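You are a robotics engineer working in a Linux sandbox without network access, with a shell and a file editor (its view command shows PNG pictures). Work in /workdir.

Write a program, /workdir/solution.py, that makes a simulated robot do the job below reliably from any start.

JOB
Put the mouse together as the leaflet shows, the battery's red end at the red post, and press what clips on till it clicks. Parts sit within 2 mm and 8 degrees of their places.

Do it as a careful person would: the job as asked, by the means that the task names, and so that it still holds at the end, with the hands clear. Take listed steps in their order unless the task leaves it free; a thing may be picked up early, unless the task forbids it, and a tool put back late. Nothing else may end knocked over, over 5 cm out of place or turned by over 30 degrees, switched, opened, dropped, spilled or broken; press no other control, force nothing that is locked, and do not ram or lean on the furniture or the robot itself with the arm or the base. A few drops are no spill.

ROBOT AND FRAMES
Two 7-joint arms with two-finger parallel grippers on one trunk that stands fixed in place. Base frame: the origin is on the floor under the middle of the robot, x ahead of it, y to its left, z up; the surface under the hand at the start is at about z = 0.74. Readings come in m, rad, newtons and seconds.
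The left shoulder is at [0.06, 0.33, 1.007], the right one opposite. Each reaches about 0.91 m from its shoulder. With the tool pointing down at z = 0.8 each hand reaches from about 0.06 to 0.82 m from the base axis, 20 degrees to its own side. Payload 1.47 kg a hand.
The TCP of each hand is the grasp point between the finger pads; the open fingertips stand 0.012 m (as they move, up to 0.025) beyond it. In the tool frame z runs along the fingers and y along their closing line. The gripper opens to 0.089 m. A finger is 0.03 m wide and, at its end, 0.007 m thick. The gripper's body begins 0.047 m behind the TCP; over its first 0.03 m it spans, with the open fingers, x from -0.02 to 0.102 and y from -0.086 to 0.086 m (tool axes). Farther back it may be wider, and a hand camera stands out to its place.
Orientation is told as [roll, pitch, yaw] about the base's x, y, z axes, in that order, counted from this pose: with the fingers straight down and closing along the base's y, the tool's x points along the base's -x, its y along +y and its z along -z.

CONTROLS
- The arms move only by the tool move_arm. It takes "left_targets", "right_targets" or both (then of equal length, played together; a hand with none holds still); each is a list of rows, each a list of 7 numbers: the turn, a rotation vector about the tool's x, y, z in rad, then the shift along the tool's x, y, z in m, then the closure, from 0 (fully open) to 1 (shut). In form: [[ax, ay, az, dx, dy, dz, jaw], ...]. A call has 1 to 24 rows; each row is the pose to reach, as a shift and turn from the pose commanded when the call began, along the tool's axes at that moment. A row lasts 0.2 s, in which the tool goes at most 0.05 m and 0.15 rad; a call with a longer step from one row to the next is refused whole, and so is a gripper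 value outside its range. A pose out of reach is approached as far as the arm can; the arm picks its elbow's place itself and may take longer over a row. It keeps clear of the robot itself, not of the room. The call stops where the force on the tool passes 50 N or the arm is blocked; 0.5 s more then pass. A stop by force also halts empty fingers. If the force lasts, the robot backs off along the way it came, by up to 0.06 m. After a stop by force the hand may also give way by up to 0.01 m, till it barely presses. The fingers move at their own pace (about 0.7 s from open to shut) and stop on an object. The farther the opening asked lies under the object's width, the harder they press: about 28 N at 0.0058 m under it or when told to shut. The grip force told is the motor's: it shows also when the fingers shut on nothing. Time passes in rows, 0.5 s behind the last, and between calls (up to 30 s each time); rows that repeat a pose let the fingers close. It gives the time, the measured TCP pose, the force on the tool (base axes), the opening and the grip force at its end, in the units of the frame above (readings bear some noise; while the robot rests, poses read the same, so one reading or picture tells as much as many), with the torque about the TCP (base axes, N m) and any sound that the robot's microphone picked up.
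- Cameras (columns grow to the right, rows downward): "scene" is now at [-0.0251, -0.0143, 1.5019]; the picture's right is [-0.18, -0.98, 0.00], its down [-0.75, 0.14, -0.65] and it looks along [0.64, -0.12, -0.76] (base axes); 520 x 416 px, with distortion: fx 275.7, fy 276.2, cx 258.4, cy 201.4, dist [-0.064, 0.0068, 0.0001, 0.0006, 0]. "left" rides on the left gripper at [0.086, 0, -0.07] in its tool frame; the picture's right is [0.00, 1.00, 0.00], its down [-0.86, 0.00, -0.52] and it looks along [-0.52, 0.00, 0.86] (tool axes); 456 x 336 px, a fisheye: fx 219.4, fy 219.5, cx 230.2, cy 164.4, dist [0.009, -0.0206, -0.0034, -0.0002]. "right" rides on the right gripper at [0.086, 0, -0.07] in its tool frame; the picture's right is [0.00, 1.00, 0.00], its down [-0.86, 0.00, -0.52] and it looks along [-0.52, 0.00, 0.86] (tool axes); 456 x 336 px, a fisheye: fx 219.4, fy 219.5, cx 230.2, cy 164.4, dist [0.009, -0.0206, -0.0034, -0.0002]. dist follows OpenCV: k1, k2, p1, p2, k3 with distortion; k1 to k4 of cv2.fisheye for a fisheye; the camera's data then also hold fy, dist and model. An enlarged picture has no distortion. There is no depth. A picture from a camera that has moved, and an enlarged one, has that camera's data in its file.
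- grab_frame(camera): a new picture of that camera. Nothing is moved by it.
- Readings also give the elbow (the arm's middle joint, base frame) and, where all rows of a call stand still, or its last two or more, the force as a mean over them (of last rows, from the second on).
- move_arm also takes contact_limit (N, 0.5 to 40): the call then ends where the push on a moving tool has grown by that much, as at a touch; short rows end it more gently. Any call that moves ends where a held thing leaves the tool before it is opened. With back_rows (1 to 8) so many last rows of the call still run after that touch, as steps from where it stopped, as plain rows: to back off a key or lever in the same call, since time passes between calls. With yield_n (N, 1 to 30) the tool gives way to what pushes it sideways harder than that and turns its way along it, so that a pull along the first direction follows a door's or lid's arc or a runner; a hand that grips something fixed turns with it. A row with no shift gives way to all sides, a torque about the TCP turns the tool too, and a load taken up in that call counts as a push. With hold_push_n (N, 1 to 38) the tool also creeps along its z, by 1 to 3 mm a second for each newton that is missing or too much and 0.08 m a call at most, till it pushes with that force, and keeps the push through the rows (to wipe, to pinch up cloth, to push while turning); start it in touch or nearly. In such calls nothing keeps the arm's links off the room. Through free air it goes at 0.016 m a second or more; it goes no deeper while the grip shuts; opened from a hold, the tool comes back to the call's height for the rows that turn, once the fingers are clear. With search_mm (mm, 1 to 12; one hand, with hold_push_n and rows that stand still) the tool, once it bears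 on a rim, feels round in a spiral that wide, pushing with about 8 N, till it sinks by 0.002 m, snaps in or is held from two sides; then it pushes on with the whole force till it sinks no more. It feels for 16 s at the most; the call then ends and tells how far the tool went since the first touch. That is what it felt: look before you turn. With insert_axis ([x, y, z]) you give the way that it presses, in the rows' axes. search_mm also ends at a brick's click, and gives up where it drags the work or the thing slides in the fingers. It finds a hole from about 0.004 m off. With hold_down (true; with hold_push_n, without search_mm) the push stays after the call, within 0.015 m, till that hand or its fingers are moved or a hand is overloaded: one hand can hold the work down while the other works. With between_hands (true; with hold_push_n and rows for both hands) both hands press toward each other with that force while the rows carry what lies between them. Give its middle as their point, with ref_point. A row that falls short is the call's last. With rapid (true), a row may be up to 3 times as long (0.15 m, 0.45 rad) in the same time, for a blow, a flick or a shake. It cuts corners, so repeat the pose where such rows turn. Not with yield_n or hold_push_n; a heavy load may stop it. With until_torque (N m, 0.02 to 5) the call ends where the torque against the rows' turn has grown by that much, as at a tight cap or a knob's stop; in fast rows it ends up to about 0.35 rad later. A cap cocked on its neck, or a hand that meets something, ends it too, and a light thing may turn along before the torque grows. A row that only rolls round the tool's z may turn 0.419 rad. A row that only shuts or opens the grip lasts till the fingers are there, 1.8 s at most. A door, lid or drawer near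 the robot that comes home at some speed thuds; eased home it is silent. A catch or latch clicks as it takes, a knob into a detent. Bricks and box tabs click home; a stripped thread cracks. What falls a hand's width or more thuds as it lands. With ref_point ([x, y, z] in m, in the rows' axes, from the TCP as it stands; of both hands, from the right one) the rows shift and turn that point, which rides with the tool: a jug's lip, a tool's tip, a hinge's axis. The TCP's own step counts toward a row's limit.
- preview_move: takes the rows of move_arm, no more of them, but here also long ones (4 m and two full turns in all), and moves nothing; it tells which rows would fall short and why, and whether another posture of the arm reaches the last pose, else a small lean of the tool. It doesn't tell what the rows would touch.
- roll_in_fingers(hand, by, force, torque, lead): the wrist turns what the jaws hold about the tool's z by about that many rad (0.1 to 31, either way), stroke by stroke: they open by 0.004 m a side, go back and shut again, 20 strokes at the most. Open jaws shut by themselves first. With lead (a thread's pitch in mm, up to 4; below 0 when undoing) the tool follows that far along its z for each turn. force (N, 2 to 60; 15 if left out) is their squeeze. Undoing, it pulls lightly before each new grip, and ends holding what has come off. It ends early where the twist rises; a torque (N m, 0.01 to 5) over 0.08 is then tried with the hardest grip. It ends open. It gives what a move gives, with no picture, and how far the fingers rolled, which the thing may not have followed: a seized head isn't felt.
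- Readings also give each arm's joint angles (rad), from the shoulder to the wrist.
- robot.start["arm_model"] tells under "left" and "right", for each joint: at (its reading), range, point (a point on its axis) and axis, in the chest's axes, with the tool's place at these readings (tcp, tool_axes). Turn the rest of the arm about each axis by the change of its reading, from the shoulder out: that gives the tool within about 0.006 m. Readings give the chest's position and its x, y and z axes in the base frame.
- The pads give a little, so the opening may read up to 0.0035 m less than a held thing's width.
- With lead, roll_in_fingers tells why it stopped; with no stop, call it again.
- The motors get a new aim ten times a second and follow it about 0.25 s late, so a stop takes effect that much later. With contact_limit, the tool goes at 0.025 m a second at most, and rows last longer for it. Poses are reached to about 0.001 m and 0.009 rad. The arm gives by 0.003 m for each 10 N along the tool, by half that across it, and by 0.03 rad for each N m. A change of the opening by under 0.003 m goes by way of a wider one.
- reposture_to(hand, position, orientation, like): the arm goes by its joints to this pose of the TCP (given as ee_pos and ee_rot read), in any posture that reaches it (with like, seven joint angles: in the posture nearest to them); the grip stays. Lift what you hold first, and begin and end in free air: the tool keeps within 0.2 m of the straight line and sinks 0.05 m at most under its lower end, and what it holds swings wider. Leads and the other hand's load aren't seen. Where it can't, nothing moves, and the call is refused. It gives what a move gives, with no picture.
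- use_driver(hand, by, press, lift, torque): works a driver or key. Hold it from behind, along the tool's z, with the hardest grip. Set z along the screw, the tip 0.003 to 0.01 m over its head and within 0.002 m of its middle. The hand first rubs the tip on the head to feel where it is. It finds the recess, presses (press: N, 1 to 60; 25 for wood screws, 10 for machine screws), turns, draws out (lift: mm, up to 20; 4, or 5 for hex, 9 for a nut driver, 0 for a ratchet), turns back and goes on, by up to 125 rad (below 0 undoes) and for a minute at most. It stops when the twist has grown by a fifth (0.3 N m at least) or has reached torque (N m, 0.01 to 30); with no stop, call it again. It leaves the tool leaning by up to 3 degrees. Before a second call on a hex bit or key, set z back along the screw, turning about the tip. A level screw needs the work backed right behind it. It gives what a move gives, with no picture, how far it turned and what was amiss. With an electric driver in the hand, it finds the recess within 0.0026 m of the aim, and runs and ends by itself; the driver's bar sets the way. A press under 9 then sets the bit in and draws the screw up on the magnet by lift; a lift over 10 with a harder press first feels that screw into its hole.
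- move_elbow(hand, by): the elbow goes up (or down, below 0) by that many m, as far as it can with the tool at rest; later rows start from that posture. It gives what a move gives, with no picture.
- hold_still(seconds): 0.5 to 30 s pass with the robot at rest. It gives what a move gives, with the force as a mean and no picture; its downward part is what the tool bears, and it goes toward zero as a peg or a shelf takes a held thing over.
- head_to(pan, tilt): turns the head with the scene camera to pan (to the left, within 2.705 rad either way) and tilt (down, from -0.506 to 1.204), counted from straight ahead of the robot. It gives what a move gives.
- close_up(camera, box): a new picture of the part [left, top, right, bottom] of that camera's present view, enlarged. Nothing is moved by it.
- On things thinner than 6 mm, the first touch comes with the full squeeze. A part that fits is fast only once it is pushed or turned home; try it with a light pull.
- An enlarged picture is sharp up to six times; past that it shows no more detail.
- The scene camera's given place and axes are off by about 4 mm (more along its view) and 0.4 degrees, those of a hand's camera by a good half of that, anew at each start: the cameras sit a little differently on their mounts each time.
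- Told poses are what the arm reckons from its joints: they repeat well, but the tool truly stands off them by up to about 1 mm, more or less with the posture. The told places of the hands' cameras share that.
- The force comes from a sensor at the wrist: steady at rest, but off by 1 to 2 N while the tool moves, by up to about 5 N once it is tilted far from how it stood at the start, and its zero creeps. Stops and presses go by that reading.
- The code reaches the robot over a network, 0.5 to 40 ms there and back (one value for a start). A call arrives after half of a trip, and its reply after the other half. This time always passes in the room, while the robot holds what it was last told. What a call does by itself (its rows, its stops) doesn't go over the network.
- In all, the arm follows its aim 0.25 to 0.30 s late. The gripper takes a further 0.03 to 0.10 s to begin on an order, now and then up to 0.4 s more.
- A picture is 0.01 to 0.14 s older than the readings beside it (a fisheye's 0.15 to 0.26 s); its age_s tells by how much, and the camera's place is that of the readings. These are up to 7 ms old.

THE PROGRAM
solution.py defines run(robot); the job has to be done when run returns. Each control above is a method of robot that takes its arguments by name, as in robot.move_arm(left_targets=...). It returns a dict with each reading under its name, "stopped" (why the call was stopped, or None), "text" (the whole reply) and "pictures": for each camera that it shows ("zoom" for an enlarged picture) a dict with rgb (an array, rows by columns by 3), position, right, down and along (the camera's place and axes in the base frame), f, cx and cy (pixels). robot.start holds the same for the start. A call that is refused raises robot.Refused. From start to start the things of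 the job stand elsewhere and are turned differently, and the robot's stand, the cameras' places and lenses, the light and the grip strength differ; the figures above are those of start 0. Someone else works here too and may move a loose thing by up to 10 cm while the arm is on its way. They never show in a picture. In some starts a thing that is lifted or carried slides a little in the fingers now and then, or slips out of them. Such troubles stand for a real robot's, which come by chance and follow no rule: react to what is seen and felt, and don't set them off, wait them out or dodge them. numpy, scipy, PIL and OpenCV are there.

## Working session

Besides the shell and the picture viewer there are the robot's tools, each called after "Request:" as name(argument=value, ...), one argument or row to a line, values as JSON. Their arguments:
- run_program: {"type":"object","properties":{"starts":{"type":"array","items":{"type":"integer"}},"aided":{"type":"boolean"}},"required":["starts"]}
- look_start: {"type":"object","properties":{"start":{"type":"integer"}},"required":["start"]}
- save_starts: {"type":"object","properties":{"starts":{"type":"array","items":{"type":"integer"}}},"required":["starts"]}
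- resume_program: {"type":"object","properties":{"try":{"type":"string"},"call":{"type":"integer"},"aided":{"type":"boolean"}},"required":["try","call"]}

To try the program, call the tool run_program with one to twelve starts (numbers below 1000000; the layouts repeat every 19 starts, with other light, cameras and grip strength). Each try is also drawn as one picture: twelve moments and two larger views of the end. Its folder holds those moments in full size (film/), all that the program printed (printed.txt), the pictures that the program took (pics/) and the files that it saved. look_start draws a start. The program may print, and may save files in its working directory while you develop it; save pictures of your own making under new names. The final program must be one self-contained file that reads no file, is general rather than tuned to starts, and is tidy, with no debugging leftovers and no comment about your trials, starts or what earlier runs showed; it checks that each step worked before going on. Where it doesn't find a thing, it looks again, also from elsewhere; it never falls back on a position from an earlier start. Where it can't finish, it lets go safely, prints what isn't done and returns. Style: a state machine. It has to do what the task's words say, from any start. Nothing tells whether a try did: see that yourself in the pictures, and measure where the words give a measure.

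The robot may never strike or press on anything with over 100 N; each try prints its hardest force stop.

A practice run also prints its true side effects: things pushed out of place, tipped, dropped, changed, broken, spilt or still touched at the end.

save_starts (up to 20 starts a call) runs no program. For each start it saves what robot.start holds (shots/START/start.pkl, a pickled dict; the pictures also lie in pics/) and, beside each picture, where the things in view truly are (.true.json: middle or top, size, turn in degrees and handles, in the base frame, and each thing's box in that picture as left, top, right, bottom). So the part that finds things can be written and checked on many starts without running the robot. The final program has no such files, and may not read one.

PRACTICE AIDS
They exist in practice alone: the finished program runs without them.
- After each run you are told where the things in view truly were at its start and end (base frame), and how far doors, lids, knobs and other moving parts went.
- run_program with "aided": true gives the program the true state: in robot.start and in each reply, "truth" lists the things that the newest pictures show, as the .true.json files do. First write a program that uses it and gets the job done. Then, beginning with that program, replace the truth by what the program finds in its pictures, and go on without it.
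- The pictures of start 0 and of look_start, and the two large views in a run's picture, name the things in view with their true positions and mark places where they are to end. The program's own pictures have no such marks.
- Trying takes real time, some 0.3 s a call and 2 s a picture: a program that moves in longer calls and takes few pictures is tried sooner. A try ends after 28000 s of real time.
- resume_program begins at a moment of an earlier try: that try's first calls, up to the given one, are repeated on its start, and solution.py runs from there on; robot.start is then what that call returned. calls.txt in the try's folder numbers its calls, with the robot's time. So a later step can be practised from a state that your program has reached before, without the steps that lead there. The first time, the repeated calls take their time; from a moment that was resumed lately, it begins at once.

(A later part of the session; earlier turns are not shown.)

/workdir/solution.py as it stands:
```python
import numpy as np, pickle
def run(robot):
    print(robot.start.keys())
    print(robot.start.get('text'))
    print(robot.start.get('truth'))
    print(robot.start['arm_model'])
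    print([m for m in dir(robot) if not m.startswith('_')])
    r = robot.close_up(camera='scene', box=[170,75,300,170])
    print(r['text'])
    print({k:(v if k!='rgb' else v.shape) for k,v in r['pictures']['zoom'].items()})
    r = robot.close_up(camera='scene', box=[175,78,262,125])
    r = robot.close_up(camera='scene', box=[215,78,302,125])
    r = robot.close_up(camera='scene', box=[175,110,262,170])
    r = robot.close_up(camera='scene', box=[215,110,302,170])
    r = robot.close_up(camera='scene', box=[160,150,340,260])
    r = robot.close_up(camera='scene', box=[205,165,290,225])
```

```bash
cd /workdir; python3 - <<'EOF'
from PIL import Image
ims=[Image.open(f'shots/{s}/pics/000_scene.png') for s in range(19)]
W=Image.new('RGB',(4*400,5*240))
for i,im in enumerate(ims):
    W.paste(im.crop((60,50,460,290)),((i%4)*400,(i//4)*240))
W.save('pics/all_scene.png')
EOF
python3 -c "import scipy,cv2,numpy,PIL;print(scipy.__version__,cv2.__version__,numpy.__version__,PIL.__version__)"; pip list 2>/dev/null; free -g; which gcc g++ cc
```

```text
1.16.1 4.12.0 2.3.5 12.3.0
               total        used        free      shared  buff/cache   available
Mem:               3           0           3           0           0           3
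Swap:              0           0           0which: no gcc in (/usr/local/sbin:/usr/local/bin:/usr/sbin:/usr/bin:/sbin:/bin)
which: no g++ in (/usr/local/sbin:/usr/local/bin:/usr/sbin:/usr/bin:/sbin:/bin)
which: no cc in (/usr/local/sbin:/usr/local/bin:/usr/sbin:/usr/bin:/sbin:/bin)
```

View /workdir/pics/all_scene.png

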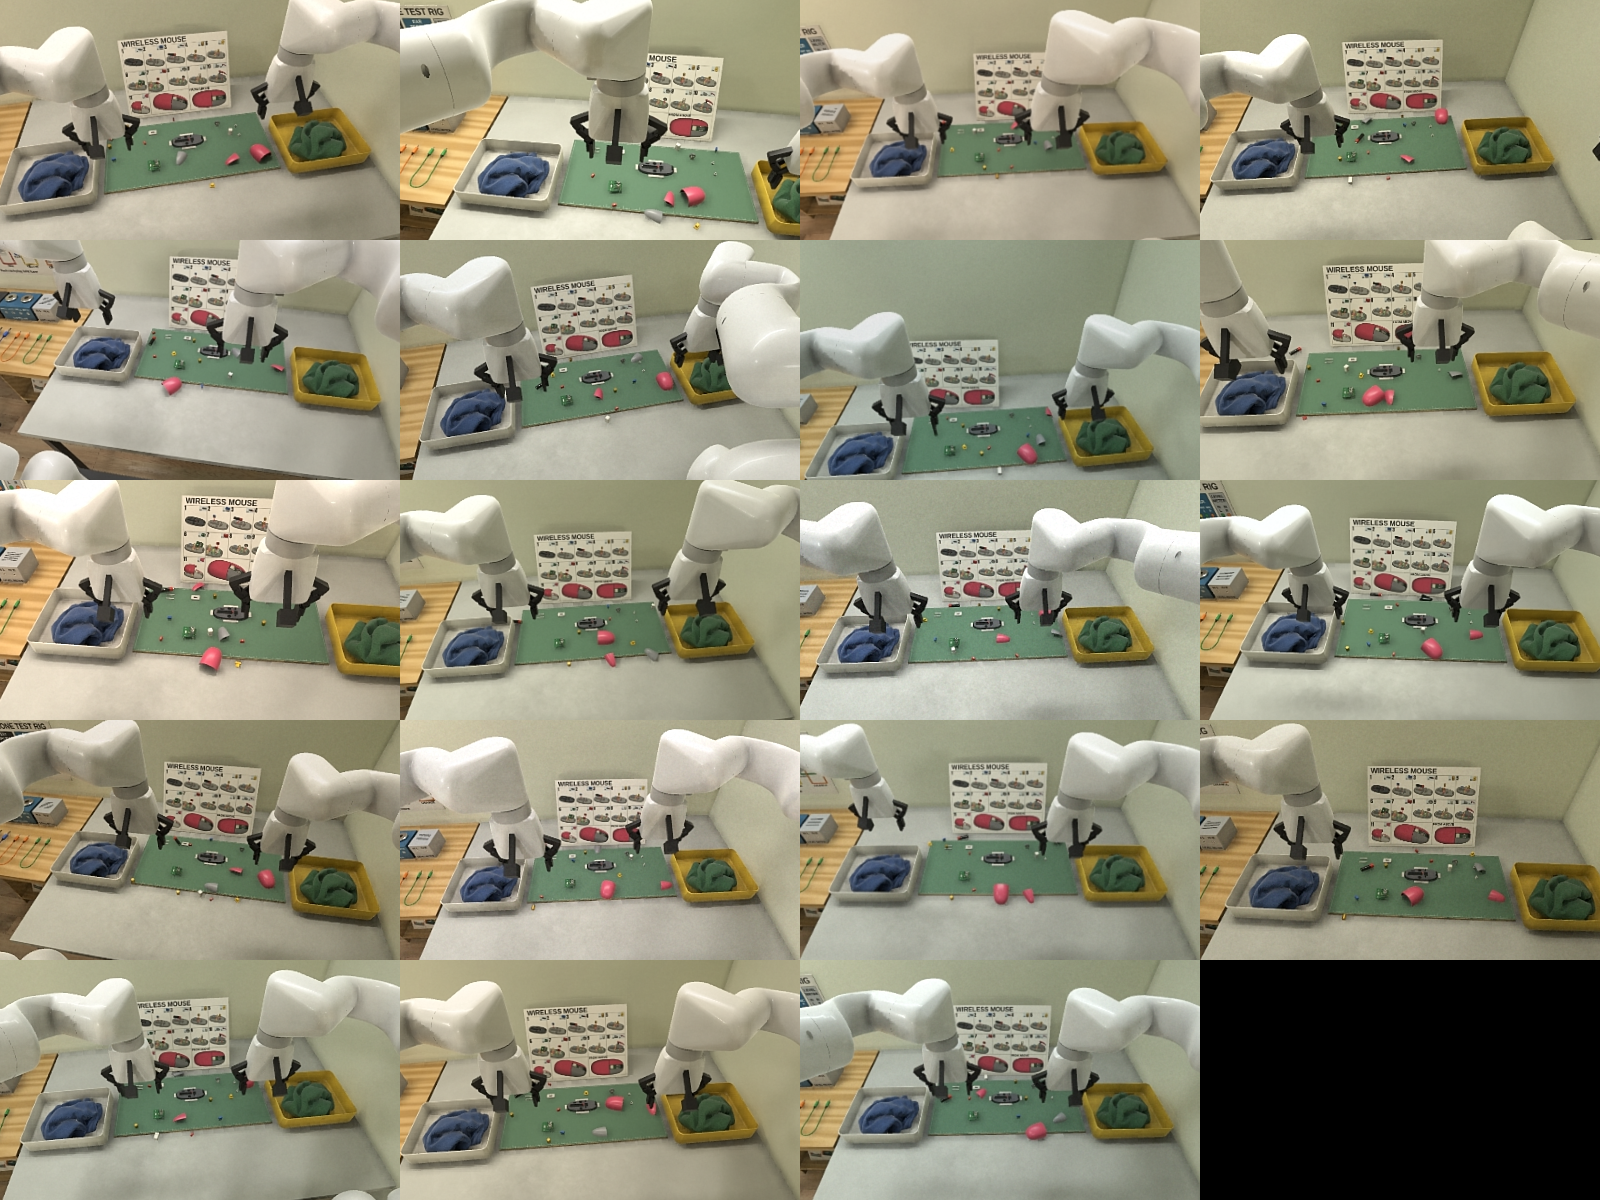

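```bash
mkdir -p /workdir/dev; cd /workdir; cat > dev/xlib.py <<'EOF'
import numpy as np, pickle, cv2, time
from scipy.spatial.transform import Rotation as Rot
R0=np.diag([-1.,1.,-1.])
CAMP=np.array([0.086,0,-0.07])
CAMR=np.array([[0,1,0],[-0.8559,0,-0.5172],[-0.5172,0,0.8559]]).T
def rz(a): return Rot.from_rotvec([0,0,a]).as_matrix()
def ry(a): return Rot.from_rotvec([0,a,0]).as_matrix()
def rx(a): return Rot.from_rotvec([a,0,0]).as_matrix()
def rpy2R(r): return Rot.from_euler('xyz',r).as_matrix()@R0
def R2rpy(R): return Rot.from_matrix(R@R0).as_euler('xyz')
def down(yaw,pitch=0.,roll=0.): return rz(yaw)@ry(pitch)@rx(roll)@R0
D=np.radians
class X:
    def __init__(s,robot):
        s.r=robot; s.last=robot.start; s.jaw={'left':0.,'right':0.}
        for h in s.jaw:
            s.jaw[h]=1.0 if robot.start[h+'_finger_force']>1 else float(np.clip(1-robot.start[h+'_opening']/0.0887,0,1))
        s.cmd={h:s.pose(h) for h in s.jaw}
        s.log=[]
    def pose(s,h): return np.array(s.last[h+'_ee_pos']),rpy2R(s.last[h+'_ee_rot'])
    def go(s,h,p=None,R=None,jaw=None,step=0.04,astep=0.13,hold=0,resync=False,**kw):
        if resync: s.cmd[h]=s.pose(h)
        p0,Ra=s.cmd[h]
        p=p0 if p is None else np.array(p,float); R=Ra if R is None else R
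        if jaw is not None: s.jaw[h]=jaw
        rv=Rot.from_matrix(Ra.T@R).as_rotvec()
        n=int(max(1,np.ceil(np.linalg.norm(p-p0)/step),np.ceil(np.linalg.norm(rv)/astep)))
        way=[(p0+(p-p0)*k/n,Ra@Rot.from_rotvec(rv*k/n).as_matrix()) for k in range(1,n+1)]
        way+= [way[-1]]*hold
        while way:
            pc,Rc=s.cmd[h]; part,way=way[:24],way[24:]
            rows=[[*Rot.from_matrix(Rc.T@Rk).as_rotvec(),*(Rc.T@(pk-pc)),s.jaw[h]] for pk,Rk in part]
            s.last=s.r.move_arm(**{h+'_targets':[[float(v) for v in r] for r in rows]},**kw)
            s.cmd[h]=part[-1]
            if s.last['stopped'] or kw.get('hold_push_n'):
                if s.last['stopped']: print('stopped',s.last['stopped'])
                s.cmd[h]=s.pose(h); break
        return s.last
    def rep(s,h,p,R,like=None):
        kw={} if like is None else {'like':list(like)}
        s.last=s.r.reposture_to(hand=h,position=[float(v) for v in p],orientation=[float(v) for v in R2rpy(R)],**kw)
        s.cmd[h]=(np.array(p,float),R); return s.last
    def say(s,h,tag=''):
        l=s.last; p,R=s.pose(h)
        print(tag,'t',l['clock'],'pos',l[h+'_ee_pos'],'rot',np.round(np.degrees(l[h+'_ee_rot']),1),'err',np.round(1000*(p-s.cmd[h][0]),1),'F',l[h+'_ft_force'],'open',l[h+'_opening'],'ff',l[h+'_finger_force'],'q',l[h+'_joint angles'],{k:l[k] for k in l if 'sound' in k or 'hear' in k})
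    def lookpose(s,target,dist,R):
        Rc=R@CAMR
        return np.array(target)-Rc[:,2]*dist-R@CAMP
    def zoom(s,h,u=230,v=164,z=6,tag=None):
        w,hh=456/z/2,336/z/2
        r=s.r.close_up(camera=h,box=[u-w,v-hh,u+w,v+hh])
        s.log.append(dict(tag=tag,hand=h,pic=r['pictures']['zoom'],pose=s.pose(h),truth=r.get('truth')))
        return r
    def save(s,name='log.pkl'): pickle.dump(s.log,open(name,'wb'))
EOF
cat > dev/mk.sh <<'EOF'
#!/bin/bash
cat /workdir/dev/xlib.py "$1" > /workdir/solution.py
EOF
chmod +x dev/mk.sh
cat > dev/e1.py <<'EOF'
def run(robot):
    x=X(robot)
    r=x.go('left',[0.40,0.33,1.0]); print(r['text']); print(r.keys(), r['pictures'].keys())
    h='right'
    R=down(0,D(-35))
    for tgt in [(0.91,-0.10,0.92)]:
        x.go(h,x.lookpose(tgt,0.33,R),R); x.say(h)
        r=robot.grab_frame(camera=h); print(r['text'],r.keys())
        for v in (100,164,228):
            for u in (140,230,320):
                x.zoom(h,u,v,4.5)
    x.save()
EOF
dev/mk.sh dev/e1.py
```

```text
(no output)
```

Request:
run_program(
  starts=[0],
  aided=true,
)

```text
start 0: the program ran to its end; ended at 5 s after 12 calls; force stops 0; side effects: none; picture: runs/003_start0/film.png
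truly, at the start (base frame, m): blue receiver middle [0.618, 0.169, 0.759], turned -79.0 degrees; brass weight middle [0.776, 0.12, 0.759], turned 107.0 degrees; brass weight middle [0.683, 0.186, 0.759], turned 17.0 degrees; yellow lens middle [0.464, -0.149, 0.747], turned -3.0 degrees; mouse circuit board middle [0.572, 0.032, 0.767], turned -90.0 degrees; grey scroll wheel middle [0.732, -0.223, 0.764], turned -90.0 degrees; mouse battery middle [0.735, 0.197, 0.758], turned -128.0 degrees; white speed button middle [0.677, -0.262, 0.763], turned 165.0 degrees; pink button cover middle [0.553, -0.232, 0.761], turned 109.0 degrees; grey button cover middle [0.583, -0.065, 0.761], turned 161.0 degrees; pink palm shell middle [0.565, -0.339, 0.768], turned -156.0 degrees; blue t-shirt middle [0.569, 0.364, 0.773], its own corners (two of the hem, then the upper outer ends) [[0.689, 0.327, 0.746], [0.576, 0.426, 0.746], [0.557, 0.4, 0.745], [0.613, 0.289, 0.745]], the middle of its top edge [0.505, 0.388, 0.749], 20% lying open; green t-shirt middle [0.57, -0.572, 0.773], its own corners (two of the hem, then the upper outer ends) [[0.689, -0.609, 0.746], [0.577, -0.51, 0.746], [0.557, -0.536, 0.745], [0.613, -0.647, 0.745]], the middle of its top edge [0.505, -0.548, 0.749], 20% lying open; cream basket middle [0.582, 0.37, 0.77], turned -90.0 degrees; green project board middle [0.637, -0.098, 0.753], turned -90.0 degrees; yellow basket middle [0.582, -0.566, 0.77], turned -90.0 degrees
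truly, at the end (base frame, m): blue receiver middle [0.618, 0.169, 0.759], turned -79.0 degrees; brass weight middle [0.776, 0.12, 0.759], turned 107.0 degrees; brass weight middle [0.683, 0.186, 0.759], turned 17.0 degrees; yellow lens middle [0.464, -0.149, 0.747], turned -3.0 degrees; mouse circuit board middle [0.572, 0.032, 0.767], turned -90.0 degrees; grey scroll wheel middle [0.732, -0.223, 0.764], turned -90.0 degrees; mouse battery middle [0.735, 0.197, 0.758], turned -128.0 degrees; red microswitch middle [0.802, -0.06, 0.745], turned 180.0 degrees; red microswitch middle [0.683, 0.06, 0.756], turned -160.0 degrees; white speed button middle [0.677, -0.262, 0.763], turned 165.0 degrees; pink button cover middle [0.553, -0.232, 0.761], turned 109.0 degrees; grey button cover middle [0.583, -0.065, 0.761], turned 161.0 degrees; pink palm shell middle [0.565, -0.339, 0.768], turned -156.0 degrees; blue t-shirt middle [0.569, 0.364, 0.773], its own corners (two of the hem, then the upper outer ends) [[0.689, 0.327, 0.746], [0.576, 0.426, 0.746], [0.557, 0.4, 0.745], [0.613, 0.289, 0.745]], the middle of its top edge [0.505, 0.388, 0.749], 20% lying open; black mouse base middle [0.667, -0.098, 0.761], turned -90.0 degrees; mouse leaflet middle [0.932, -0.098, 0.873], turned -90.0 degrees
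clock: 2.5
left_ee_pos: [0.401, 0.3285, 0.9996]
left_ee_rot: [0.0, 0.0, 0.0]
left_ft_force: [-0.1, -0.2, -0.2]
left_torque: [0.03, -0.01, 0.0]
left_opening: 0.0887
left_finger_force: 0.1
left_joint angles: [0.504, -0.51, -0.421, 2.381, -0.211, 1.241, -2.939]
left_elbow: [-0.0178, 0.397, 1.286]
right_ee_pos: [0.466, -0.3143, 1.0403]
right_ee_rot: [0.0, -0.001, 0.005]
right_ft_force: [-0.2, -0.1, -0.3]
right_torque: [0.02, -0.02, 0.01]
right_opening: 0.0887
right_finger_force: 0.0
right_joint angles: [1.148, -0.456, -0.918, 2.073, -0.365, 1.368, -2.787]
right_elbow: [0.0568, -0.4381, 1.2839]
left joints allow a turn about the tool's z of: [1.222, -6.283]
chest position: [-0.0001, -0.0001, 1.0069]
chest axes: [[1.0, 0.0, 0.0], [0.0, 1.0, 0.0], [0.0, 0.0, 1.0]]
head pan, tilt: [-0.183, 0.864]
dict_keys(['stopped', 'text', 'clock', 'left_ee_pos', 'left_ee_rot', 'left_ft_force', 'left_torque', 'left_opening', 'left_finger_force', 'left_joint angles', 'left_elbow', 'right_ee_pos', 'right_ee_rot', 'right_ft_force', 'right_torque', 'right_opening', 'right_finger_force', 'right_joint angles', 'right_elbow', "left joints allow a turn about the tool's z of", 'chest position', 'chest axes', 'head pan, tilt', 'truth', 'pictures']) dict_keys([])
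 t 5.2 pos [0.7187, -0.0995, 1.046] rot [  0. -35.   0.] err [-0.1  0.5  0.5] F [-0.2, 0.0, 0.1] open 0.0887 ff 0.0 q [1.098, 0.524, -0.897, 1.569, 0.297, 0.653, -2.932] {}
taken dict_keys(['stopped', 'text', 'taken', 'truth', 'pictures'])
```

```bash
cd /workdir; cat > dev/mont.py <<'EOF'
import sys
from PIL import Image, ImageDraw
def mont(files,cols,out,scale=1.0,label=True):
    ims=[Image.open(f).convert('RGB') for f in files]
    w,h=ims[0].size; w=int(w*scale); h=int(h*scale)
    W=Image.new('RGB',(cols*w,((len(ims)+cols-1)//cols)*h))
    for i,im in enumerate(ims):
        im=im.resize((w,h),Image.LANCZOS)
        if label: ImageDraw.Draw(im).text((2,2),files[i].split('/')[-1],fill=(255,255,0))
        W.paste(im,((i%cols)*w,(i//cols)*h))
    W.save(out)
if __name__=='__main__':
    mont(sys.argv[4:],int(sys.argv[1]),sys.argv[3],float(sys.argv[2]))
EOF
ls runs/003_start0/pics; python3 - <<'EOF'
import sys; sys.path.insert(0,'dev')
from mont import mont
import glob
f=sorted(glob.glob('runs/003_start0/pics/*zoom.png'))
from PIL import Image
ims=[Image.open(x).rotate(180) for x in f][::-1]
w,h=ims[0].size
W=Image.new('RGB',(3*w,3*h))
for i,im in enumerate(ims): W.paste(im,((i%3)*w,(i//3)*h))
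W.save('pics/leaf.png'); print(w,h)
EOF
```

```text
000_left.json
000_left.png
000_right.json
000_right.png
000_scene.json
000_scene.png
004_right.json
004_right.png
005_zoom.json
005_zoom.png
006_zoom.json
006_zoom.png
007_zoom.json
007_zoom.png
008_zoom.json
008_zoom.png
009_zoom.json
009_zoom.png
010_zoom.json
010_zoom.png
011_zoom.json
011_zoom.png
012_zoom.json
012_zoom.png
013_zoom.json
013_zoom.png
456 456
```

View /workdir/pics/leaf.png

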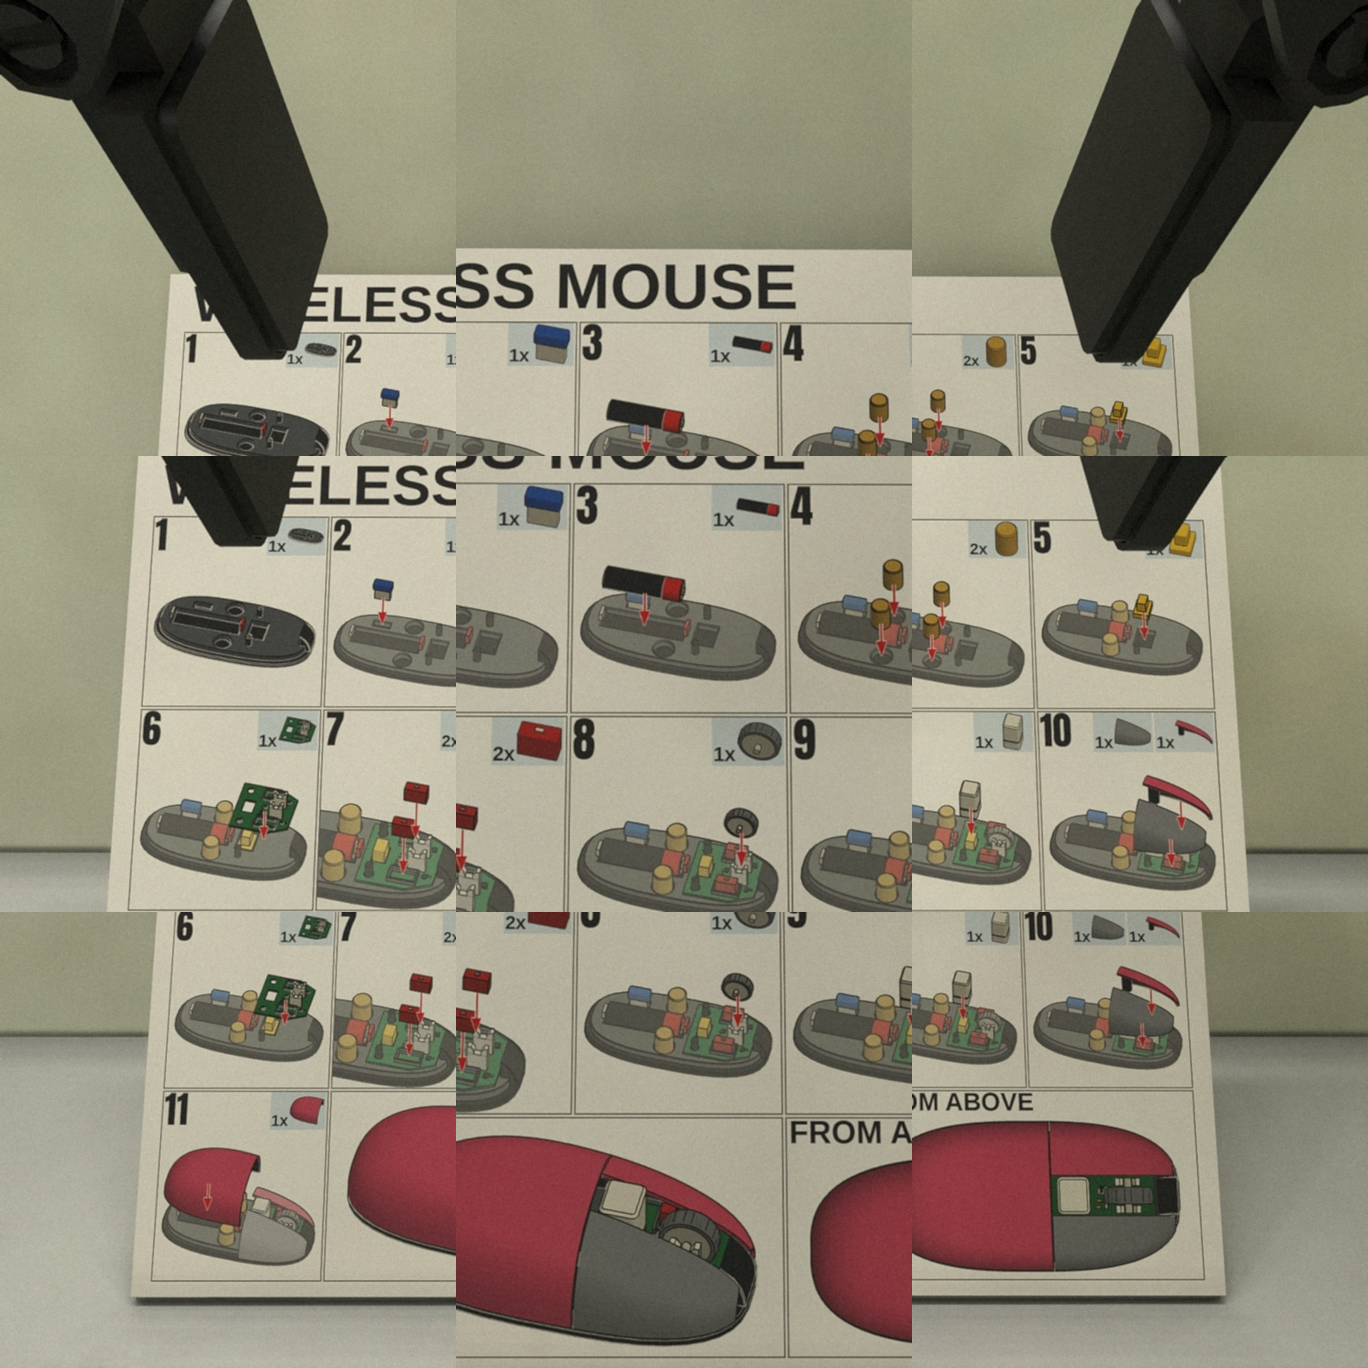

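```bash
cd /workdir; cat >> dev/xlib.py <<'EOF'
def fish_px(pic,P):
    d=np.array(P)-pic['position']; c=np.array([d@pic['right'],d@pic['down'],d@pic['along']])
    r=np.hypot(c[0],c[1]); th=np.arctan2(r,c[2]); k=pic['dist']
    td=th*(1+k[0]*th**2+k[1]*th**4+k[2]*th**6+k[3]*th**8)
    return pic['cx']+pic['f']*td*c[0]/max(r,1e-9), pic['cy']+pic['fy']*td*c[1]/max(r,1e-9)
def zoom_at(x,h,P,size,tag=None):
    p,R=x.pose(h); Rc=R@CAMR; pic=dict(x.intr[h]); pic.update(position=p+R@CAMP,right=Rc[:,0],down=Rc[:,1],along=Rc[:,2])
    u,v=fish_px(pic,P); w=max(size/np.linalg.norm(P-pic['position'])*pic['f']/2,20)
    r=x.r.close_up(camera=h,box=[float(u-w),float(v-w),float(u+w),float(v+w)])
    x.log.append(dict(tag=tag,hand=h,pic=r['pictures']['zoom'],pose=x.pose(h),truth=r.get('truth'),text=r['text']))
    return r
EOF
cat > dev/e2.py <<'EOF'
def run(robot):
    x=X(robot); x.intr={h:robot.start['pictures'][h] for h in ('left','right')}
    r=x.go('left',[0.40,0.40,1.0])
    h='right'
    R=down(0,D(-35))
    x.go(h,x.lookpose((0.915,-0.10,0.84),0.22,R),R); x.say(h)
    r=robot.grab_frame(camera=h); print(r['truth'])
    def L(u,v): return np.array([0.932+ (v)*0.25, -0.098+u, 0.873+v*0.97])
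    for u in (0.13,0.065,0,-0.065,-0.13):
        zoom_at(x,h,L(u,-0.012),0.075)
    for u in (0.13,0.05,-0.015,-0.09):
        zoom_at(x,h,L(u,-0.09),0.11 if u<0.1 else 0.08)
    B=np.array([0.667,-0.098,0.761])
    for yaw,pit in ((0,31),(0,0),(90,0),(-90,0)):
        R=down(D(yaw),D(pit))
        x.go(h,x.lookpose(B,0.18,R),R); x.say(h)
        r=zoom_at(x,h,B,0.14); print(r['text'],{k:v for k,v in r['pictures']['zoom'].items() if k!='rgb'})
        zoom_at(x,h,B+[0,0.025,0],0.07)
        zoom_at(x,h,B-[0,0.025,0],0.07)
    x.save()
EOF
dev/mk.sh dev/e2.py
```

```text
(no output)
```

Request:
run_program(
  starts=[0],
  aided=true,
)

```text
start 0: the program crashed; ended at 7 s after 14 calls; force stops 0; side effects: none; picture: runs/004_start0/film.png
truly, at the start (base frame, m): blue receiver middle [0.618, 0.169, 0.759], turned -79.0 degrees; brass weight middle [0.776, 0.12, 0.759], turned 107.0 degrees; brass weight middle [0.683, 0.186, 0.759], turned 17.0 degrees; yellow lens middle [0.464, -0.149, 0.747], turned -3.0 degrees; mouse circuit board middle [0.572, 0.032, 0.767], turned -90.0 degrees; grey scroll wheel middle [0.732, -0.223, 0.764], turned -90.0 degrees; mouse battery middle [0.735, 0.197, 0.758], turned -128.0 degrees; white speed button middle [0.677, -0.262, 0.763], turned 165.0 degrees; pink button cover middle [0.553, -0.232, 0.761], turned 109.0 degrees; grey button cover middle [0.583, -0.065, 0.761], turned 161.0 degrees; pink palm shell middle [0.565, -0.339, 0.768], turned -156.0 degrees; blue t-shirt middle [0.569, 0.364, 0.773], its own corners (two of the hem, then the upper outer ends) [[0.689, 0.327, 0.746], [0.576, 0.426, 0.746], [0.557, 0.4, 0.745], [0.613, 0.289, 0.745]], the middle of its top edge [0.505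, 0.388, 0.749], 20% lying open; green t-shirt middle [0.57, -0.572, 0.773], its own corners (two of the hem, then the upper outer ends) [[0.689, -0.609, 0.746], [0.577, -0.51, 0.746], [0.557, -0.536, 0.745], [0.613, -0.647, 0.745]], the middle of its top edge [0.505, -0.548, 0.749], 20% lying open; cream basket middle [0.582, 0.37, 0.77], turned -90.0 degrees; green project board middle [0.637, -0.098, 0.753], turned -90.0 degrees; yellow basket middle [0.582, -0.566, 0.77], turned -90.0 degrees
truly, at the end (base frame, m): blue receiver middle [0.618, 0.169, 0.759], turned -79.0 degrees; brass weight middle [0.776, 0.12, 0.759], turned 107.0 degrees; brass weight middle [0.683, 0.186, 0.759], turned 17.0 degrees; yellow lens middle [0.464, -0.149, 0.747], turned -3.0 degrees; mouse circuit board middle [0.572, 0.032, 0.767], turned -90.0 degrees; grey scroll wheel middle [0.732, -0.223, 0.764], turned -90.0 degrees; mouse battery middle [0.735, 0.197, 0.758], turned -128.0 degrees; red microswitch middle [0.802, -0.06, 0.745], turned 180.0 degrees; red microswitch middle [0.683, 0.06, 0.756], turned -160.0 degrees; white speed button middle [0.677, -0.262, 0.763], turned 165.0 degrees; pink button cover middle [0.553, -0.232, 0.761], turned 109.0 degrees; grey button cover middle [0.583, -0.065, 0.761], turned 161.0 degrees; pink palm shell middle [0.565, -0.339, 0.768], turned -156.0 degrees; mouse leaflet middle [0.932, -0.098, 0.873], turned -90.0 degrees; black mouse base middle [0.667, -0.098, 0.761], turned -90.0 degrees; green project board middle [0.637, -0.098, 0.753], turned -90.0 degrees
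'foot_top_z': [0.751, 0.765]}, {'name': 'red microswitch', 'centre': [0.802, -0.06, 0.745], 'size': [0.013, 0.006, 0.009], 'yaw': 180.0, 'tilt': 0, 'foot_top_z': [0.74, 0.749]}, {'name': 'white speed button', 'centre': [0.677, -0.262, 0.763], 'size': [0.013, 0.014, 0.024], 'yaw': 165.0, 'tilt': 0, 'foot_top_z': [0.751, 0.775]}, {'name': 'pink button cover', 'centre': [0.553, -0.232, 0.761], 'size': [0.049, 0.021, 0.031], 'yaw': 109.0, 'tilt': 81, 'foot_top_z': [0.746, 0.775]}, {'name': 'grey button cover', 'centre': [0.583, -0.065, 0.761], 'size': [0.049, 0.021, 0.031], 'yaw': 161.0, 'tilt': 81, 'foot_top_z': [0.746, 0.775]}, {'name': 'pink palm shell', 'centre': [0.565, -0.339, 0.768], 'size': [0.068, 0.058, 0.034], 'yaw': -156.0, 'tilt': 0, 'foot_top_z': [0.751, 0.785]}, {'name': 'mouse leaflet', 'centre': [0.932, -0.098, 0.873], 'size': [0.42, 0.193, 0.265], 'yaw': -90.0, 'tilt': 0, 'foot_top_z': [0.74, 1.005]}, {'name': 'black mouse base', 'centre': [0.667, -0.098, 0.761], 'size': [0.12, 0.058, 0.019], 'yaw': -90.0, 'tilt': 0, 'foot_top_z': [0.751, 0.77]}, {'name': 'green project board', 'centre': [0.637, -0.098, 0.753], 'size': [0.6, 0.29, 0.027], 'yaw': -90.0, 'tilt': 0, 'foot_top_z': [0.74, 0.767]}, {'name': 'blue t-shirt', 'centre': [0.569, 0.364, 0.773], 'corners': [[0.47, 0.373, 0.781], [0.606, 0.258, 0.751], [0.691, 0.322, 0.754], [0.564, 0.482, 0.759]], 'top_z': 0.829, 'own_corners': [[0.689, 0.327, 0.746], [0.576, 0.426, 0.746], [0.557, 0.4, 0.745], [0.613, 0.289, 0.745]], 'lies_open': 0.2, 'neck': [0.505, 0.388, 0.749]}]
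 t 6.7 pos [0.7759, -0.0993, 0.8881] rot [ 0.3 -9.3  0.1] err [71.7 -1.3 51.4] F [-0.1, 0.0, 0.2] open 0.0887 ff 0.0 q [0.375, 1.234, -0.262, 0.382, 0.208, 1.381, -2.859] {}
Traceback (most recent call last):
  File "solution.py", line 82, in run
    r=zoom_at(x,h,B,0.14); print(r['text'],{k:v for k,v in r['pictures']['zoom'].items() if k!='rgb'})
  File "solution.py", line 63, in zoom_at
    r=x.r.close_up(camera=h,box=[float(u-w),float(v-w),float(u+w),float(v+w)])
Refused: -89.32686033967786 is not a number from 0 to 336
```

```bash
cd /workdir; python3 - <<'EOF'
import glob
f=sorted(glob.glob('runs/004_start0/pics/*zoom.png'))
from PIL import Image
ims=[Image.open(x).rotate(180) for x in f]
w,h=ims[0].size
W=Image.new('RGB',(3*w,3*h))
for i,im in enumerate(ims): W.paste(im,((i%3)*w,(i//3)*h))
W.save('pics/leaf.png'); print(w,h)
EOF
```

```text
456 456
```

View /workdir/pics/leaf.png

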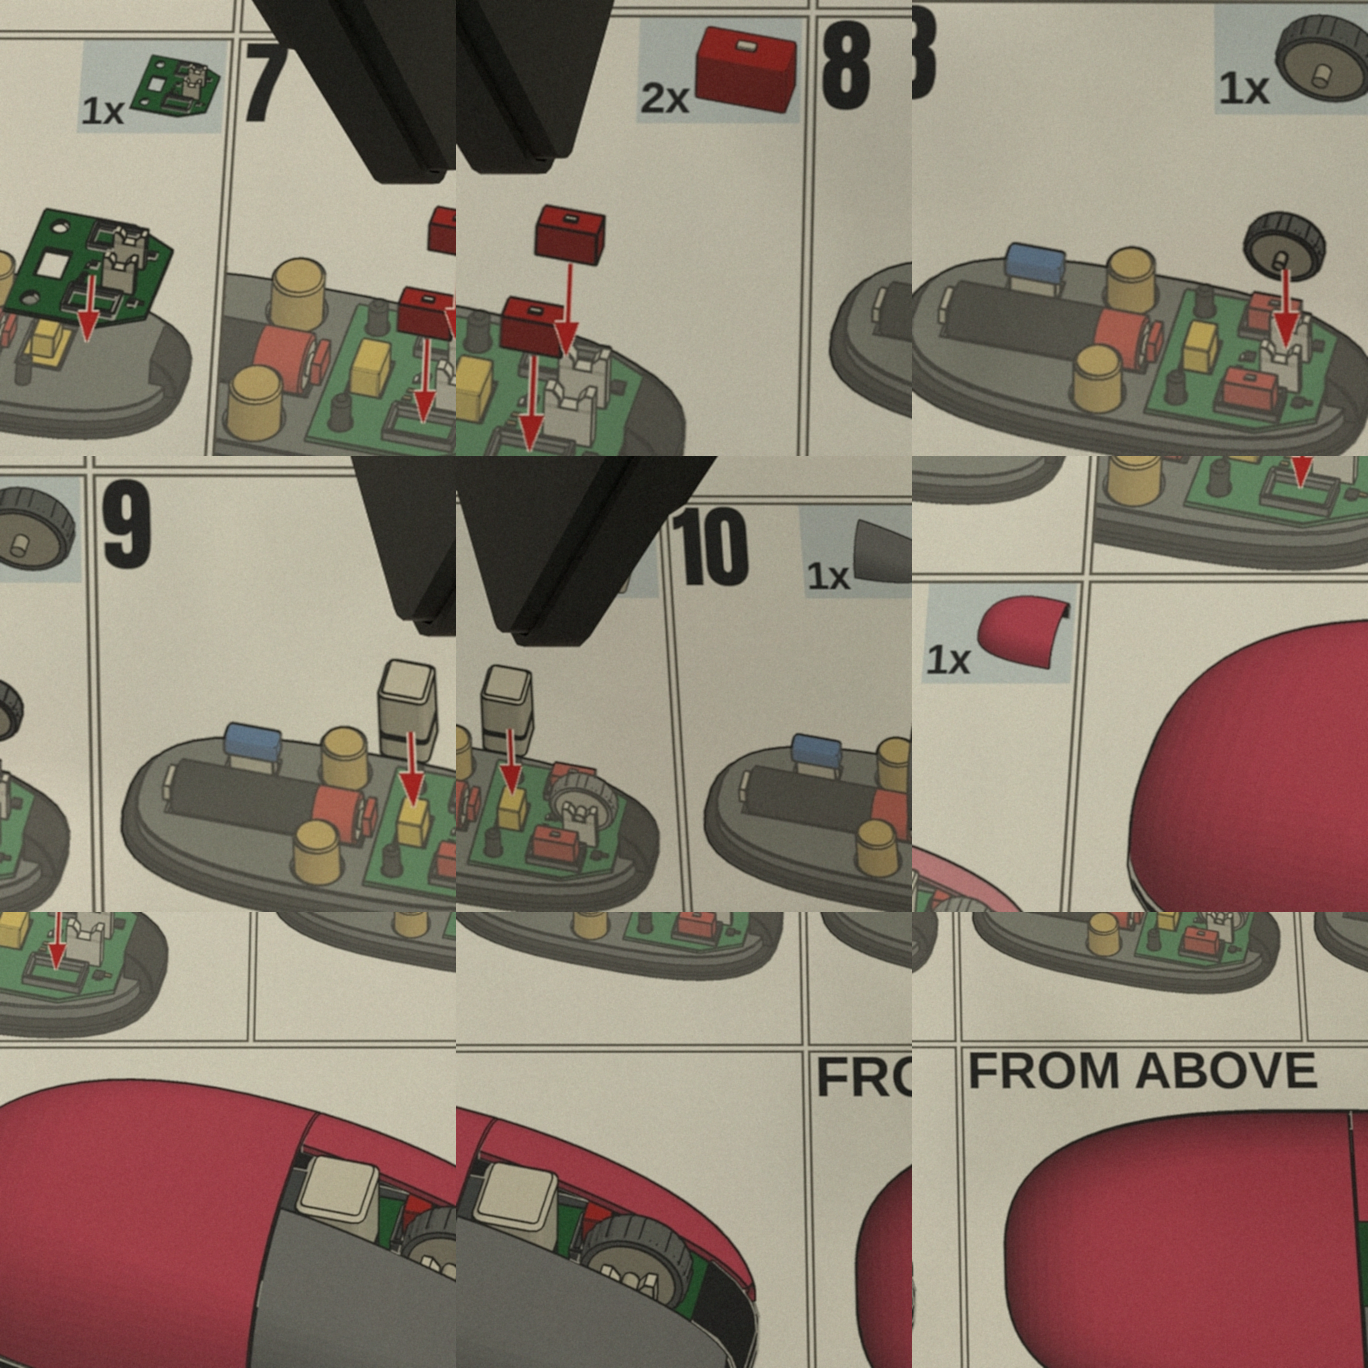

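```bash
cd /workdir; cat >> dev/xlib.py <<'EOF'
def skew(a): return np.array([[0,-a[2],a[1]],[a[2],0,-a[0]],[-a[1],a[0],0]])
class Arm:
    def __init__(s,start,h):
        m=start['arm_model'][h]; s.at=np.array(m['at']); s.lim=np.array(m['range'])
        C=np.array(start['chest axes']).T; c=np.array(start['chest position'])
        s.pt=np.array(m['point'])@C.T+c; ax=np.array(m['axis'])@C.T; s.ax=ax/np.linalg.norm(ax,axis=1)[:,None]
        s.tcp=C@np.array(m['tcp'])+c; s.R=Rot.from_matrix(C@np.array(m['tool_axes']).T).as_matrix()
        s.K=[skew(a) for a in s.ax]; s.K2=[k@k for k in s.K]
    def fk(s,q):
        R=np.eye(3); t=np.zeros(3); P=[];A=[]
        for i in range(7):
            P.append(R@s.pt[i]+t); A.append(R@s.ax[i]); d=q[i]-s.at[i]
            Ri=np.eye(3)+np.sin(d)*s.K[i]+(1-np.cos(d))*s.K2[i]
            t=t+R@(s.pt[i]-Ri@s.pt[i]); R=R@Ri
        return R@s.tcp+t,R@s.R,np.array(P),np.array(A)
    def ik(s,p,R,q,n=60):
        q=np.array(q,float)
        for _ in range(n):
            pp,RR,P,A=s.fk(q)
            e=np.r_[p-pp,0.25*Rot.from_matrix(R@RR.T).as_rotvec()]
            if np.linalg.norm(e)<2e-4: return q,np.linalg.norm(e)
            J=np.vstack([np.cross(A,pp-P).T,0.25*A.T])
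            dq=J.T@np.linalg.solve(J@J.T+2e-4*np.eye(6),e)
            q=np.clip(q+dq*min(1,0.4/np.abs(dq).max()),s.lim[:,0],s.lim[:,1])
        return q,np.linalg.norm(e)
EOF
cat > /tmp/t.py <<'EOF'
exec(open('/workdir/dev/xlib.py').read())
st=pickle.load(open('/workdir/shots/0/start.pkl','rb'))
a=Arm(st,'right')
p,R,P,A=a.fk([0.375, 1.234, -0.262, 0.382, 0.208, 1.381, -2.859]); print(p,np.degrees(R2rpy(R)))
p,R,P,A=a.fk([1.098, 0.524, -0.897, 1.569, 0.297, 0.653, -2.932]); print(p,np.degrees(R2rpy(R)))
print(np.linalg.norm(np.diff(P,axis=0),axis=1),np.linalg.norm(p-P[-1]))
for x in (0.6,0.667,0.717,0.76,0.8):
  for y in (-0.3,-0.15,0,0.05):
    out=[]
    for lean in (0,5,10,15,20,25,30):
        az=np.arctan2(y+0.33,x-0.06)
        q,e=a.ik(np.array([x,y,0.78]),rz(az)@ry(-D(lean))@rz(-az)@R0,a.at)
        if e<3e-4: print(x,y,lean,np.round(q,2)); break
EOF
python3 /tmp/t.py; python3 - <<'EOF'
import pickle,numpy as np
for s in range(19):
    st=pickle.load(open(f'/workdir/shots/{s}/start.pkl','rb'))
    print(s,st['left_joint angles'],st['right_joint angles'],st['left_ee_rot'],st['right_ee_rot'],[ (round(st['pictures'][c]['f'],1),st['pictures'][c]['rgb'].shape[:2]) for c in ('scene','left','right')])
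EOF
```

```text
[ 0.77575991 -0.09955133  0.88796157] [ 3.46995421e-01 -9.23677654e+00 -5.91492302e-03]
[ 0.71867878 -0.09957838  1.04527654] [ -0.07666718 -34.95605753   0.05309101]
[0.00000000e+00 2.93023451e-01 5.24299572e-02 3.51189336e-01
 1.11022302e-16 1.23196148e-01] 0.1498001335113103
0.6 -0.3 5 [ 0.    0.46  0.05  2.04 -0.04  0.56 -3.05]
0.6 -0.15 0 [ 0.71  0.63 -0.44  1.81  0.36  0.79 -3.05]
0.6 0 0 [ 1.04  0.91 -0.69  1.45  0.63  1.01 -2.94]
0.6 0.05 0 [ 1.04  1.   -0.68  1.27  0.64  1.09 -2.84]
0.667 -0.3 0 [-0.01  0.69  0.07  1.62 -0.06  0.83 -3.05]
0.667 -0.15 0 [ 0.58  0.81 -0.4   1.47  0.36  0.93 -3.05]
0.667 0 0 [ 0.83  1.12 -0.65  1.02  0.63  1.18 -2.9 ]
0.667 0.05 0 [ 0.78  1.26 -0.64  0.7   0.63  1.31 -2.77]
0.717 -0.3 5 [-0.01  0.8   0.07  1.46 -0.07  0.8  -3.05]
0.717 -0.15 5 [ 0.5   0.92 -0.35  1.29  0.35  0.9  -3.05]
0.717 0 5 [ 0.7   1.25 -0.63  0.74  0.64  1.19 -2.87]
0.717 0.05 10 [ 0.74  1.3  -0.63  0.67  0.66  1.12 -2.81]
0.76 -0.3 10 [-0.01  0.89  0.07  1.31 -0.08  0.76 -3.05]
0.76 -0.15 0 [ 0.4   1.34 -0.57  0.52  0.57  1.37 -3.02]
0.76 0 15 [ 0.67  1.27 -0.59  0.76  0.66  0.98 -2.92]
0.76 0.05 20 [ 0.7   1.33 -0.59  0.68  0.68  0.91 -2.85]
0.8 -0.3 15 [-0.01  1.    0.08  1.15 -0.09  0.73 -3.05]
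0.8 -0.15 20 [ 0.39  1.05 -0.24  1.12  0.31  0.65 -3.05]
0.8 0 25 [ 0.63  1.32 -0.55  0.73  0.68  0.77 -2.96]
0.8 0.05 30 [ 0.64  1.41 -0.56  0.58  0.69  0.72 -2.87]
0 [0.712, -0.124, -0.202, 2.049, -0.026, 1.215, -2.621] [1.148, -0.456, -0.918, 2.075, -0.365, 1.37, -2.787] [0.0, 0.0, 0.002] [0.0, -0.001, 0.005] [(275.7, (416, 520)), (219.4, (336, 456)), (219.4, (336, 456))]
1 [0.593, -0.094, 0.141, 1.773, 0.014, 1.461, -2.409] [1.059, -0.771, -0.777, 2.244, -0.513, 1.513, -2.662] [0.0, 0.0, 0.002] [-0.002, 0.002, 0.002] [(297.5, (416, 520)), (219.4, (336, 456)), (219.4, (336, 456))]
2 [0.688, -0.262, -0.25, 2.129, -0.068, 1.269, -2.676] [1.021, -0.48, -0.374, 2.121, -0.169, 1.475, -2.438] [0.002, 0.0, 0.0] [0.0, 0.0, 0.0] [(231.5, (416, 520)), (219.4, (336, 456)), (219.4, (336, 456))]
3 [0.681, -0.257, -0.25, 2.189, -0.066, 1.199, -2.679] [-0.81, -0.625, 0.054, 2.248, 0.031, 1.517, 2.374] [-0.002, -0.003, 0.0] [0.0, 0.0, -0.002] [(249.5, (416, 520)), (219.4, (336, 456)), (219.4, (336, 456))]
4 [1.436, -0.684, -1.15, 1.878, -0.614, 1.583, -2.759] [0.625, -0.115, 0.101, 1.826, 0.012, 1.431, -2.419] [0.0, 0.0, 0.0] [0.0, 0.0, 0.0] [(245.2, (416, 520)), (219.4, (336, 456)), (219.4, (336, 456))]
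5 [0.817, -0.236, -0.136, 2.012, -0.033, 1.363, -2.45] [-0.991, -0.597, 0.681, 2.217, 0.367, 1.424, 2.683] [0.0, -0.002, 0.0] [0.0, 0.0, 0.0] [(259.5, (416, 520)), (219.4, (336, 456)), (219.4, (336, 456))]
6 [0.689, -0.269, -0.246, 2.042, -0.066, 1.361, -2.676] [1.508, -0.644, -1.077, 2.093, -0.564, 1.419, -2.517] [0.0, 0.002, 0.0] [0.0, 0.0, 0.0] [(245.8, (416, 520)), (219.4, (336, 456)), (219.4, (336, 456))]
7 [1.442, -0.852, -0.754, 2.112, -0.548, 1.703, -2.334] [0.607, -0.11, -0.089, 1.939, -0.01, 1.311, -2.62] [0.002, 0.0, -0.002] [0.0, 0.0, 0.0] [(279.0, (416, 520)), (219.4, (336, 456)), (219.4, (336, 456))]
8 [0.667, -0.342, -0.276, 2.22, -0.098, 1.255, -2.704] [0.864, -0.305, -0.206, 2.019, -0.063, 1.422, -2.464] [0.001, 0.002, 0.002] [0.0, 0.0, 0.0] [(299.2, (416, 520)), (219.4, (336, 456)), (219.4, (336, 456))]
9 [0.696, -0.239, -0.237, 2.011, -0.058, 1.367, -2.663] [1.309, -0.737, -0.709, 2.1, -0.454, 1.637, -2.429] [0.002, 0.002, 0.003] [0.0, -0.002, 0.0] [(241.6, (416, 520)), (219.4, (336, 456)), (219.4, (336, 456))]
10 [0.648, -0.41, -0.278, 2.168, -0.112, 1.37, -2.728] [0.946, -0.18, -0.44, 2.063, -0.08, 1.244, -2.602] [0.0, 0.0, -0.002] [0.0, 0.0, 0.0] [(243.1, (416, 520)), (219.4, (336, 456)), (219.4, (336, 456))]
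11 [1.401, -0.403, -1.038, 2.152, -0.368, 1.223, -2.609] [1.443, -0.41, -0.869, 2.094, -0.319, 1.332, -2.447] [0.0, -0.002, 0.0] [0.0, 0.0, 0.0] [(264.8, (416, 520)), (219.4, (336, 456)), (219.4, (336, 456))]
12 [0.648, -0.4, -0.271, 2.119, -0.105, 1.408, -2.728] [0.944, -0.178, -0.436, 2.066, -0.08, 1.239, -2.602] [-0.002, 0.0, 0.0] [0.0, 0.002, 0.0] [(238.5, (416, 520)), (219.4, (336, 456)), (219.4, (336, 456))]
13 [1.07, -0.457, -0.401, 2.077, -0.175, 1.492, -2.421] [1.45, -0.466, -0.833, 1.988, -0.34, 1.484, -2.438] [0.002, 0.0, 0.0] [0.0, 0.0, 0.002] [(230.2, (416, 520)), (219.4, (336, 456)), (219.4, (336, 456))]
14 [1.836, -0.742, -1.414, 1.761, -0.733, 1.538, -2.634] [1.485, -0.429, -0.885, 2.054, -0.337, 1.381, -2.428] [0.004, 0.0, 0.0] [-0.002, -0.002, 0.0] [(247.2, (416, 520)), (219.4, (336, 456)), (219.4, (336, 456))]
15 [1.253, -0.305, -0.855, 2.019, -0.236, 1.333, -2.663] [-0.812, -0.644, 0.016, 2.477, 0.012, 1.306, 2.34] [0.0, 0.0, 0.002] [0.0, -0.004, 0.0] [(284.2, (416, 520)), (219.4, (336, 456)), (219.4, (336, 456))]
16 [0.482, -0.077, 0.051, 1.967, 0.003, 1.253, -2.613] [1.363, -0.635, -0.806, 2.196, -0.452, 1.431, -2.416] [0.0, 0.0, 0.0] [-0.004, -0.003, 0.004] [(245.3, (416, 520)), (219.4, (336, 456)), (219.4, (336, 456))]
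17 [0.695, -0.243, -0.243, 2.07, -0.059, 1.309, -2.667] [1.37, -0.63, -0.815, 2.201, -0.45, 1.421, -2.416] [0.0, 0.002, 0.0] [-0.002, -0.001, 0.007] [(258.5, (416, 520)), (219.4, (336, 456)), (219.4, (336, 456))]
18 [0.717, -0.122, -0.201, 1.99, -0.026, 1.272, -2.616] [1.424, -0.48, -0.869, 2.166, -0.372, 1.316, -2.431] [0.0, 0.0, 0.0] [0.0, 0.0, 0.004] [(243.6, (416, 520)), (219.4, (336, 456)), (219.4, (336, 456))]
```

```bash
cd /workdir; cat >> dev/xlib.py <<'EOF'
SH={'left':np.array([0.06,0.33,1.007]),'right':np.array([0.06,-0.33,1.007])}
def wrap(a): return (a+np.pi)%(2*np.pi)-np.pi
def solve(x,h,p,R):
    a=x.arm[h]; az=np.arctan2(p[1]-SH[h][1],p[0]-SH[h][0]); sg=1 if h=='right' else -1
    yaw=np.arctan2(-R[1,0],-R[0,0])
    best=None
    for s7 in (1,-1):
        q0=[sg*az,0.7,0,1.5,0,0.9,np.clip(s7*wrap(yaw-az+np.pi),-3,3)]
        q,e=a.ik(p,R,q0)
        c=e*1e4*(e>3e-4)+np.abs(q-q0)[[0,2,4]].sum()
        if best is None or c<best[0]: best=(c,q,e)
    return best[1],best[2]
def goto(x,h,p,R):
    q,e=solve(x,h,p,R)
    if e>1e-3: print('unreach',p,e); return False
    x.rep(h,p,R,like=q); return True
def setup(robot):
    x=X(robot); x.intr={h:robot.start['pictures'][h] for h in ('left','right')} if 'scene' in robot.start.get('pictures',{}) else {h:dict(f=219.4,fy=219.5,cx=230.2,cy=164.4,dist=[0.009,-0.0206,-0.0034,-0.0002]) for h in ('left','right')}
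    if 'arm_model' in robot.start: x.arm={h:Arm(robot.start,h) for h in ('left','right')}
    return x
EOF
cat > dev/e3.py <<'EOF'
def run(robot):
    x=setup(robot)
    x.go('left',[0.40,0.45,1.0])
    h='right'
    B=np.array([0.667,-0.098,0.761])
    for yaw,pit in ((200,31),(180,0),(90,0),(-90,0),(0,0)):
        R=down(D(yaw),D(pit))
        if not goto(x,h,x.lookpose(B,0.18,R),R): continue
        x.say(h)
        r=zoom_at(x,h,B,0.14,'base'); print(r['text'],{k:v for k,v in r['pictures']['zoom'].items() if k!='rgb'})
        zoom_at(x,h,B+[0,0.025,0],0.07,'base')
        zoom_at(x,h,B-[0,0.025,0],0.07,'base')
    for name,P,sz in (('pcb',[0.572,0.032,0.765],0.07),('wheel',[0.732,-0.223,0.764],0.045),('pink',[0.553,-0.232,0.761],0.07),('grey',[0.583,-0.065,0.761],0.07),('palm',[0.565,-0.339,0.768],0.1),('btn',[0.677,-0.262,0.763],0.045),('lens',[0.464,-0.149,0.747],0.04)):
        P=np.array(P)
        for yaw,pit in ((200,31),(180,-10),(90,0),(-90,0),(-10,-20)):
            R=down(D(yaw),D(pit))
            if not goto(x,h,x.lookpose(P,0.18,R),R): continue
            zoom_at(x,h,P,sz,name)
    x.save()
EOF
dev/mk.sh dev/e3.py
```

```text
(no output)
```

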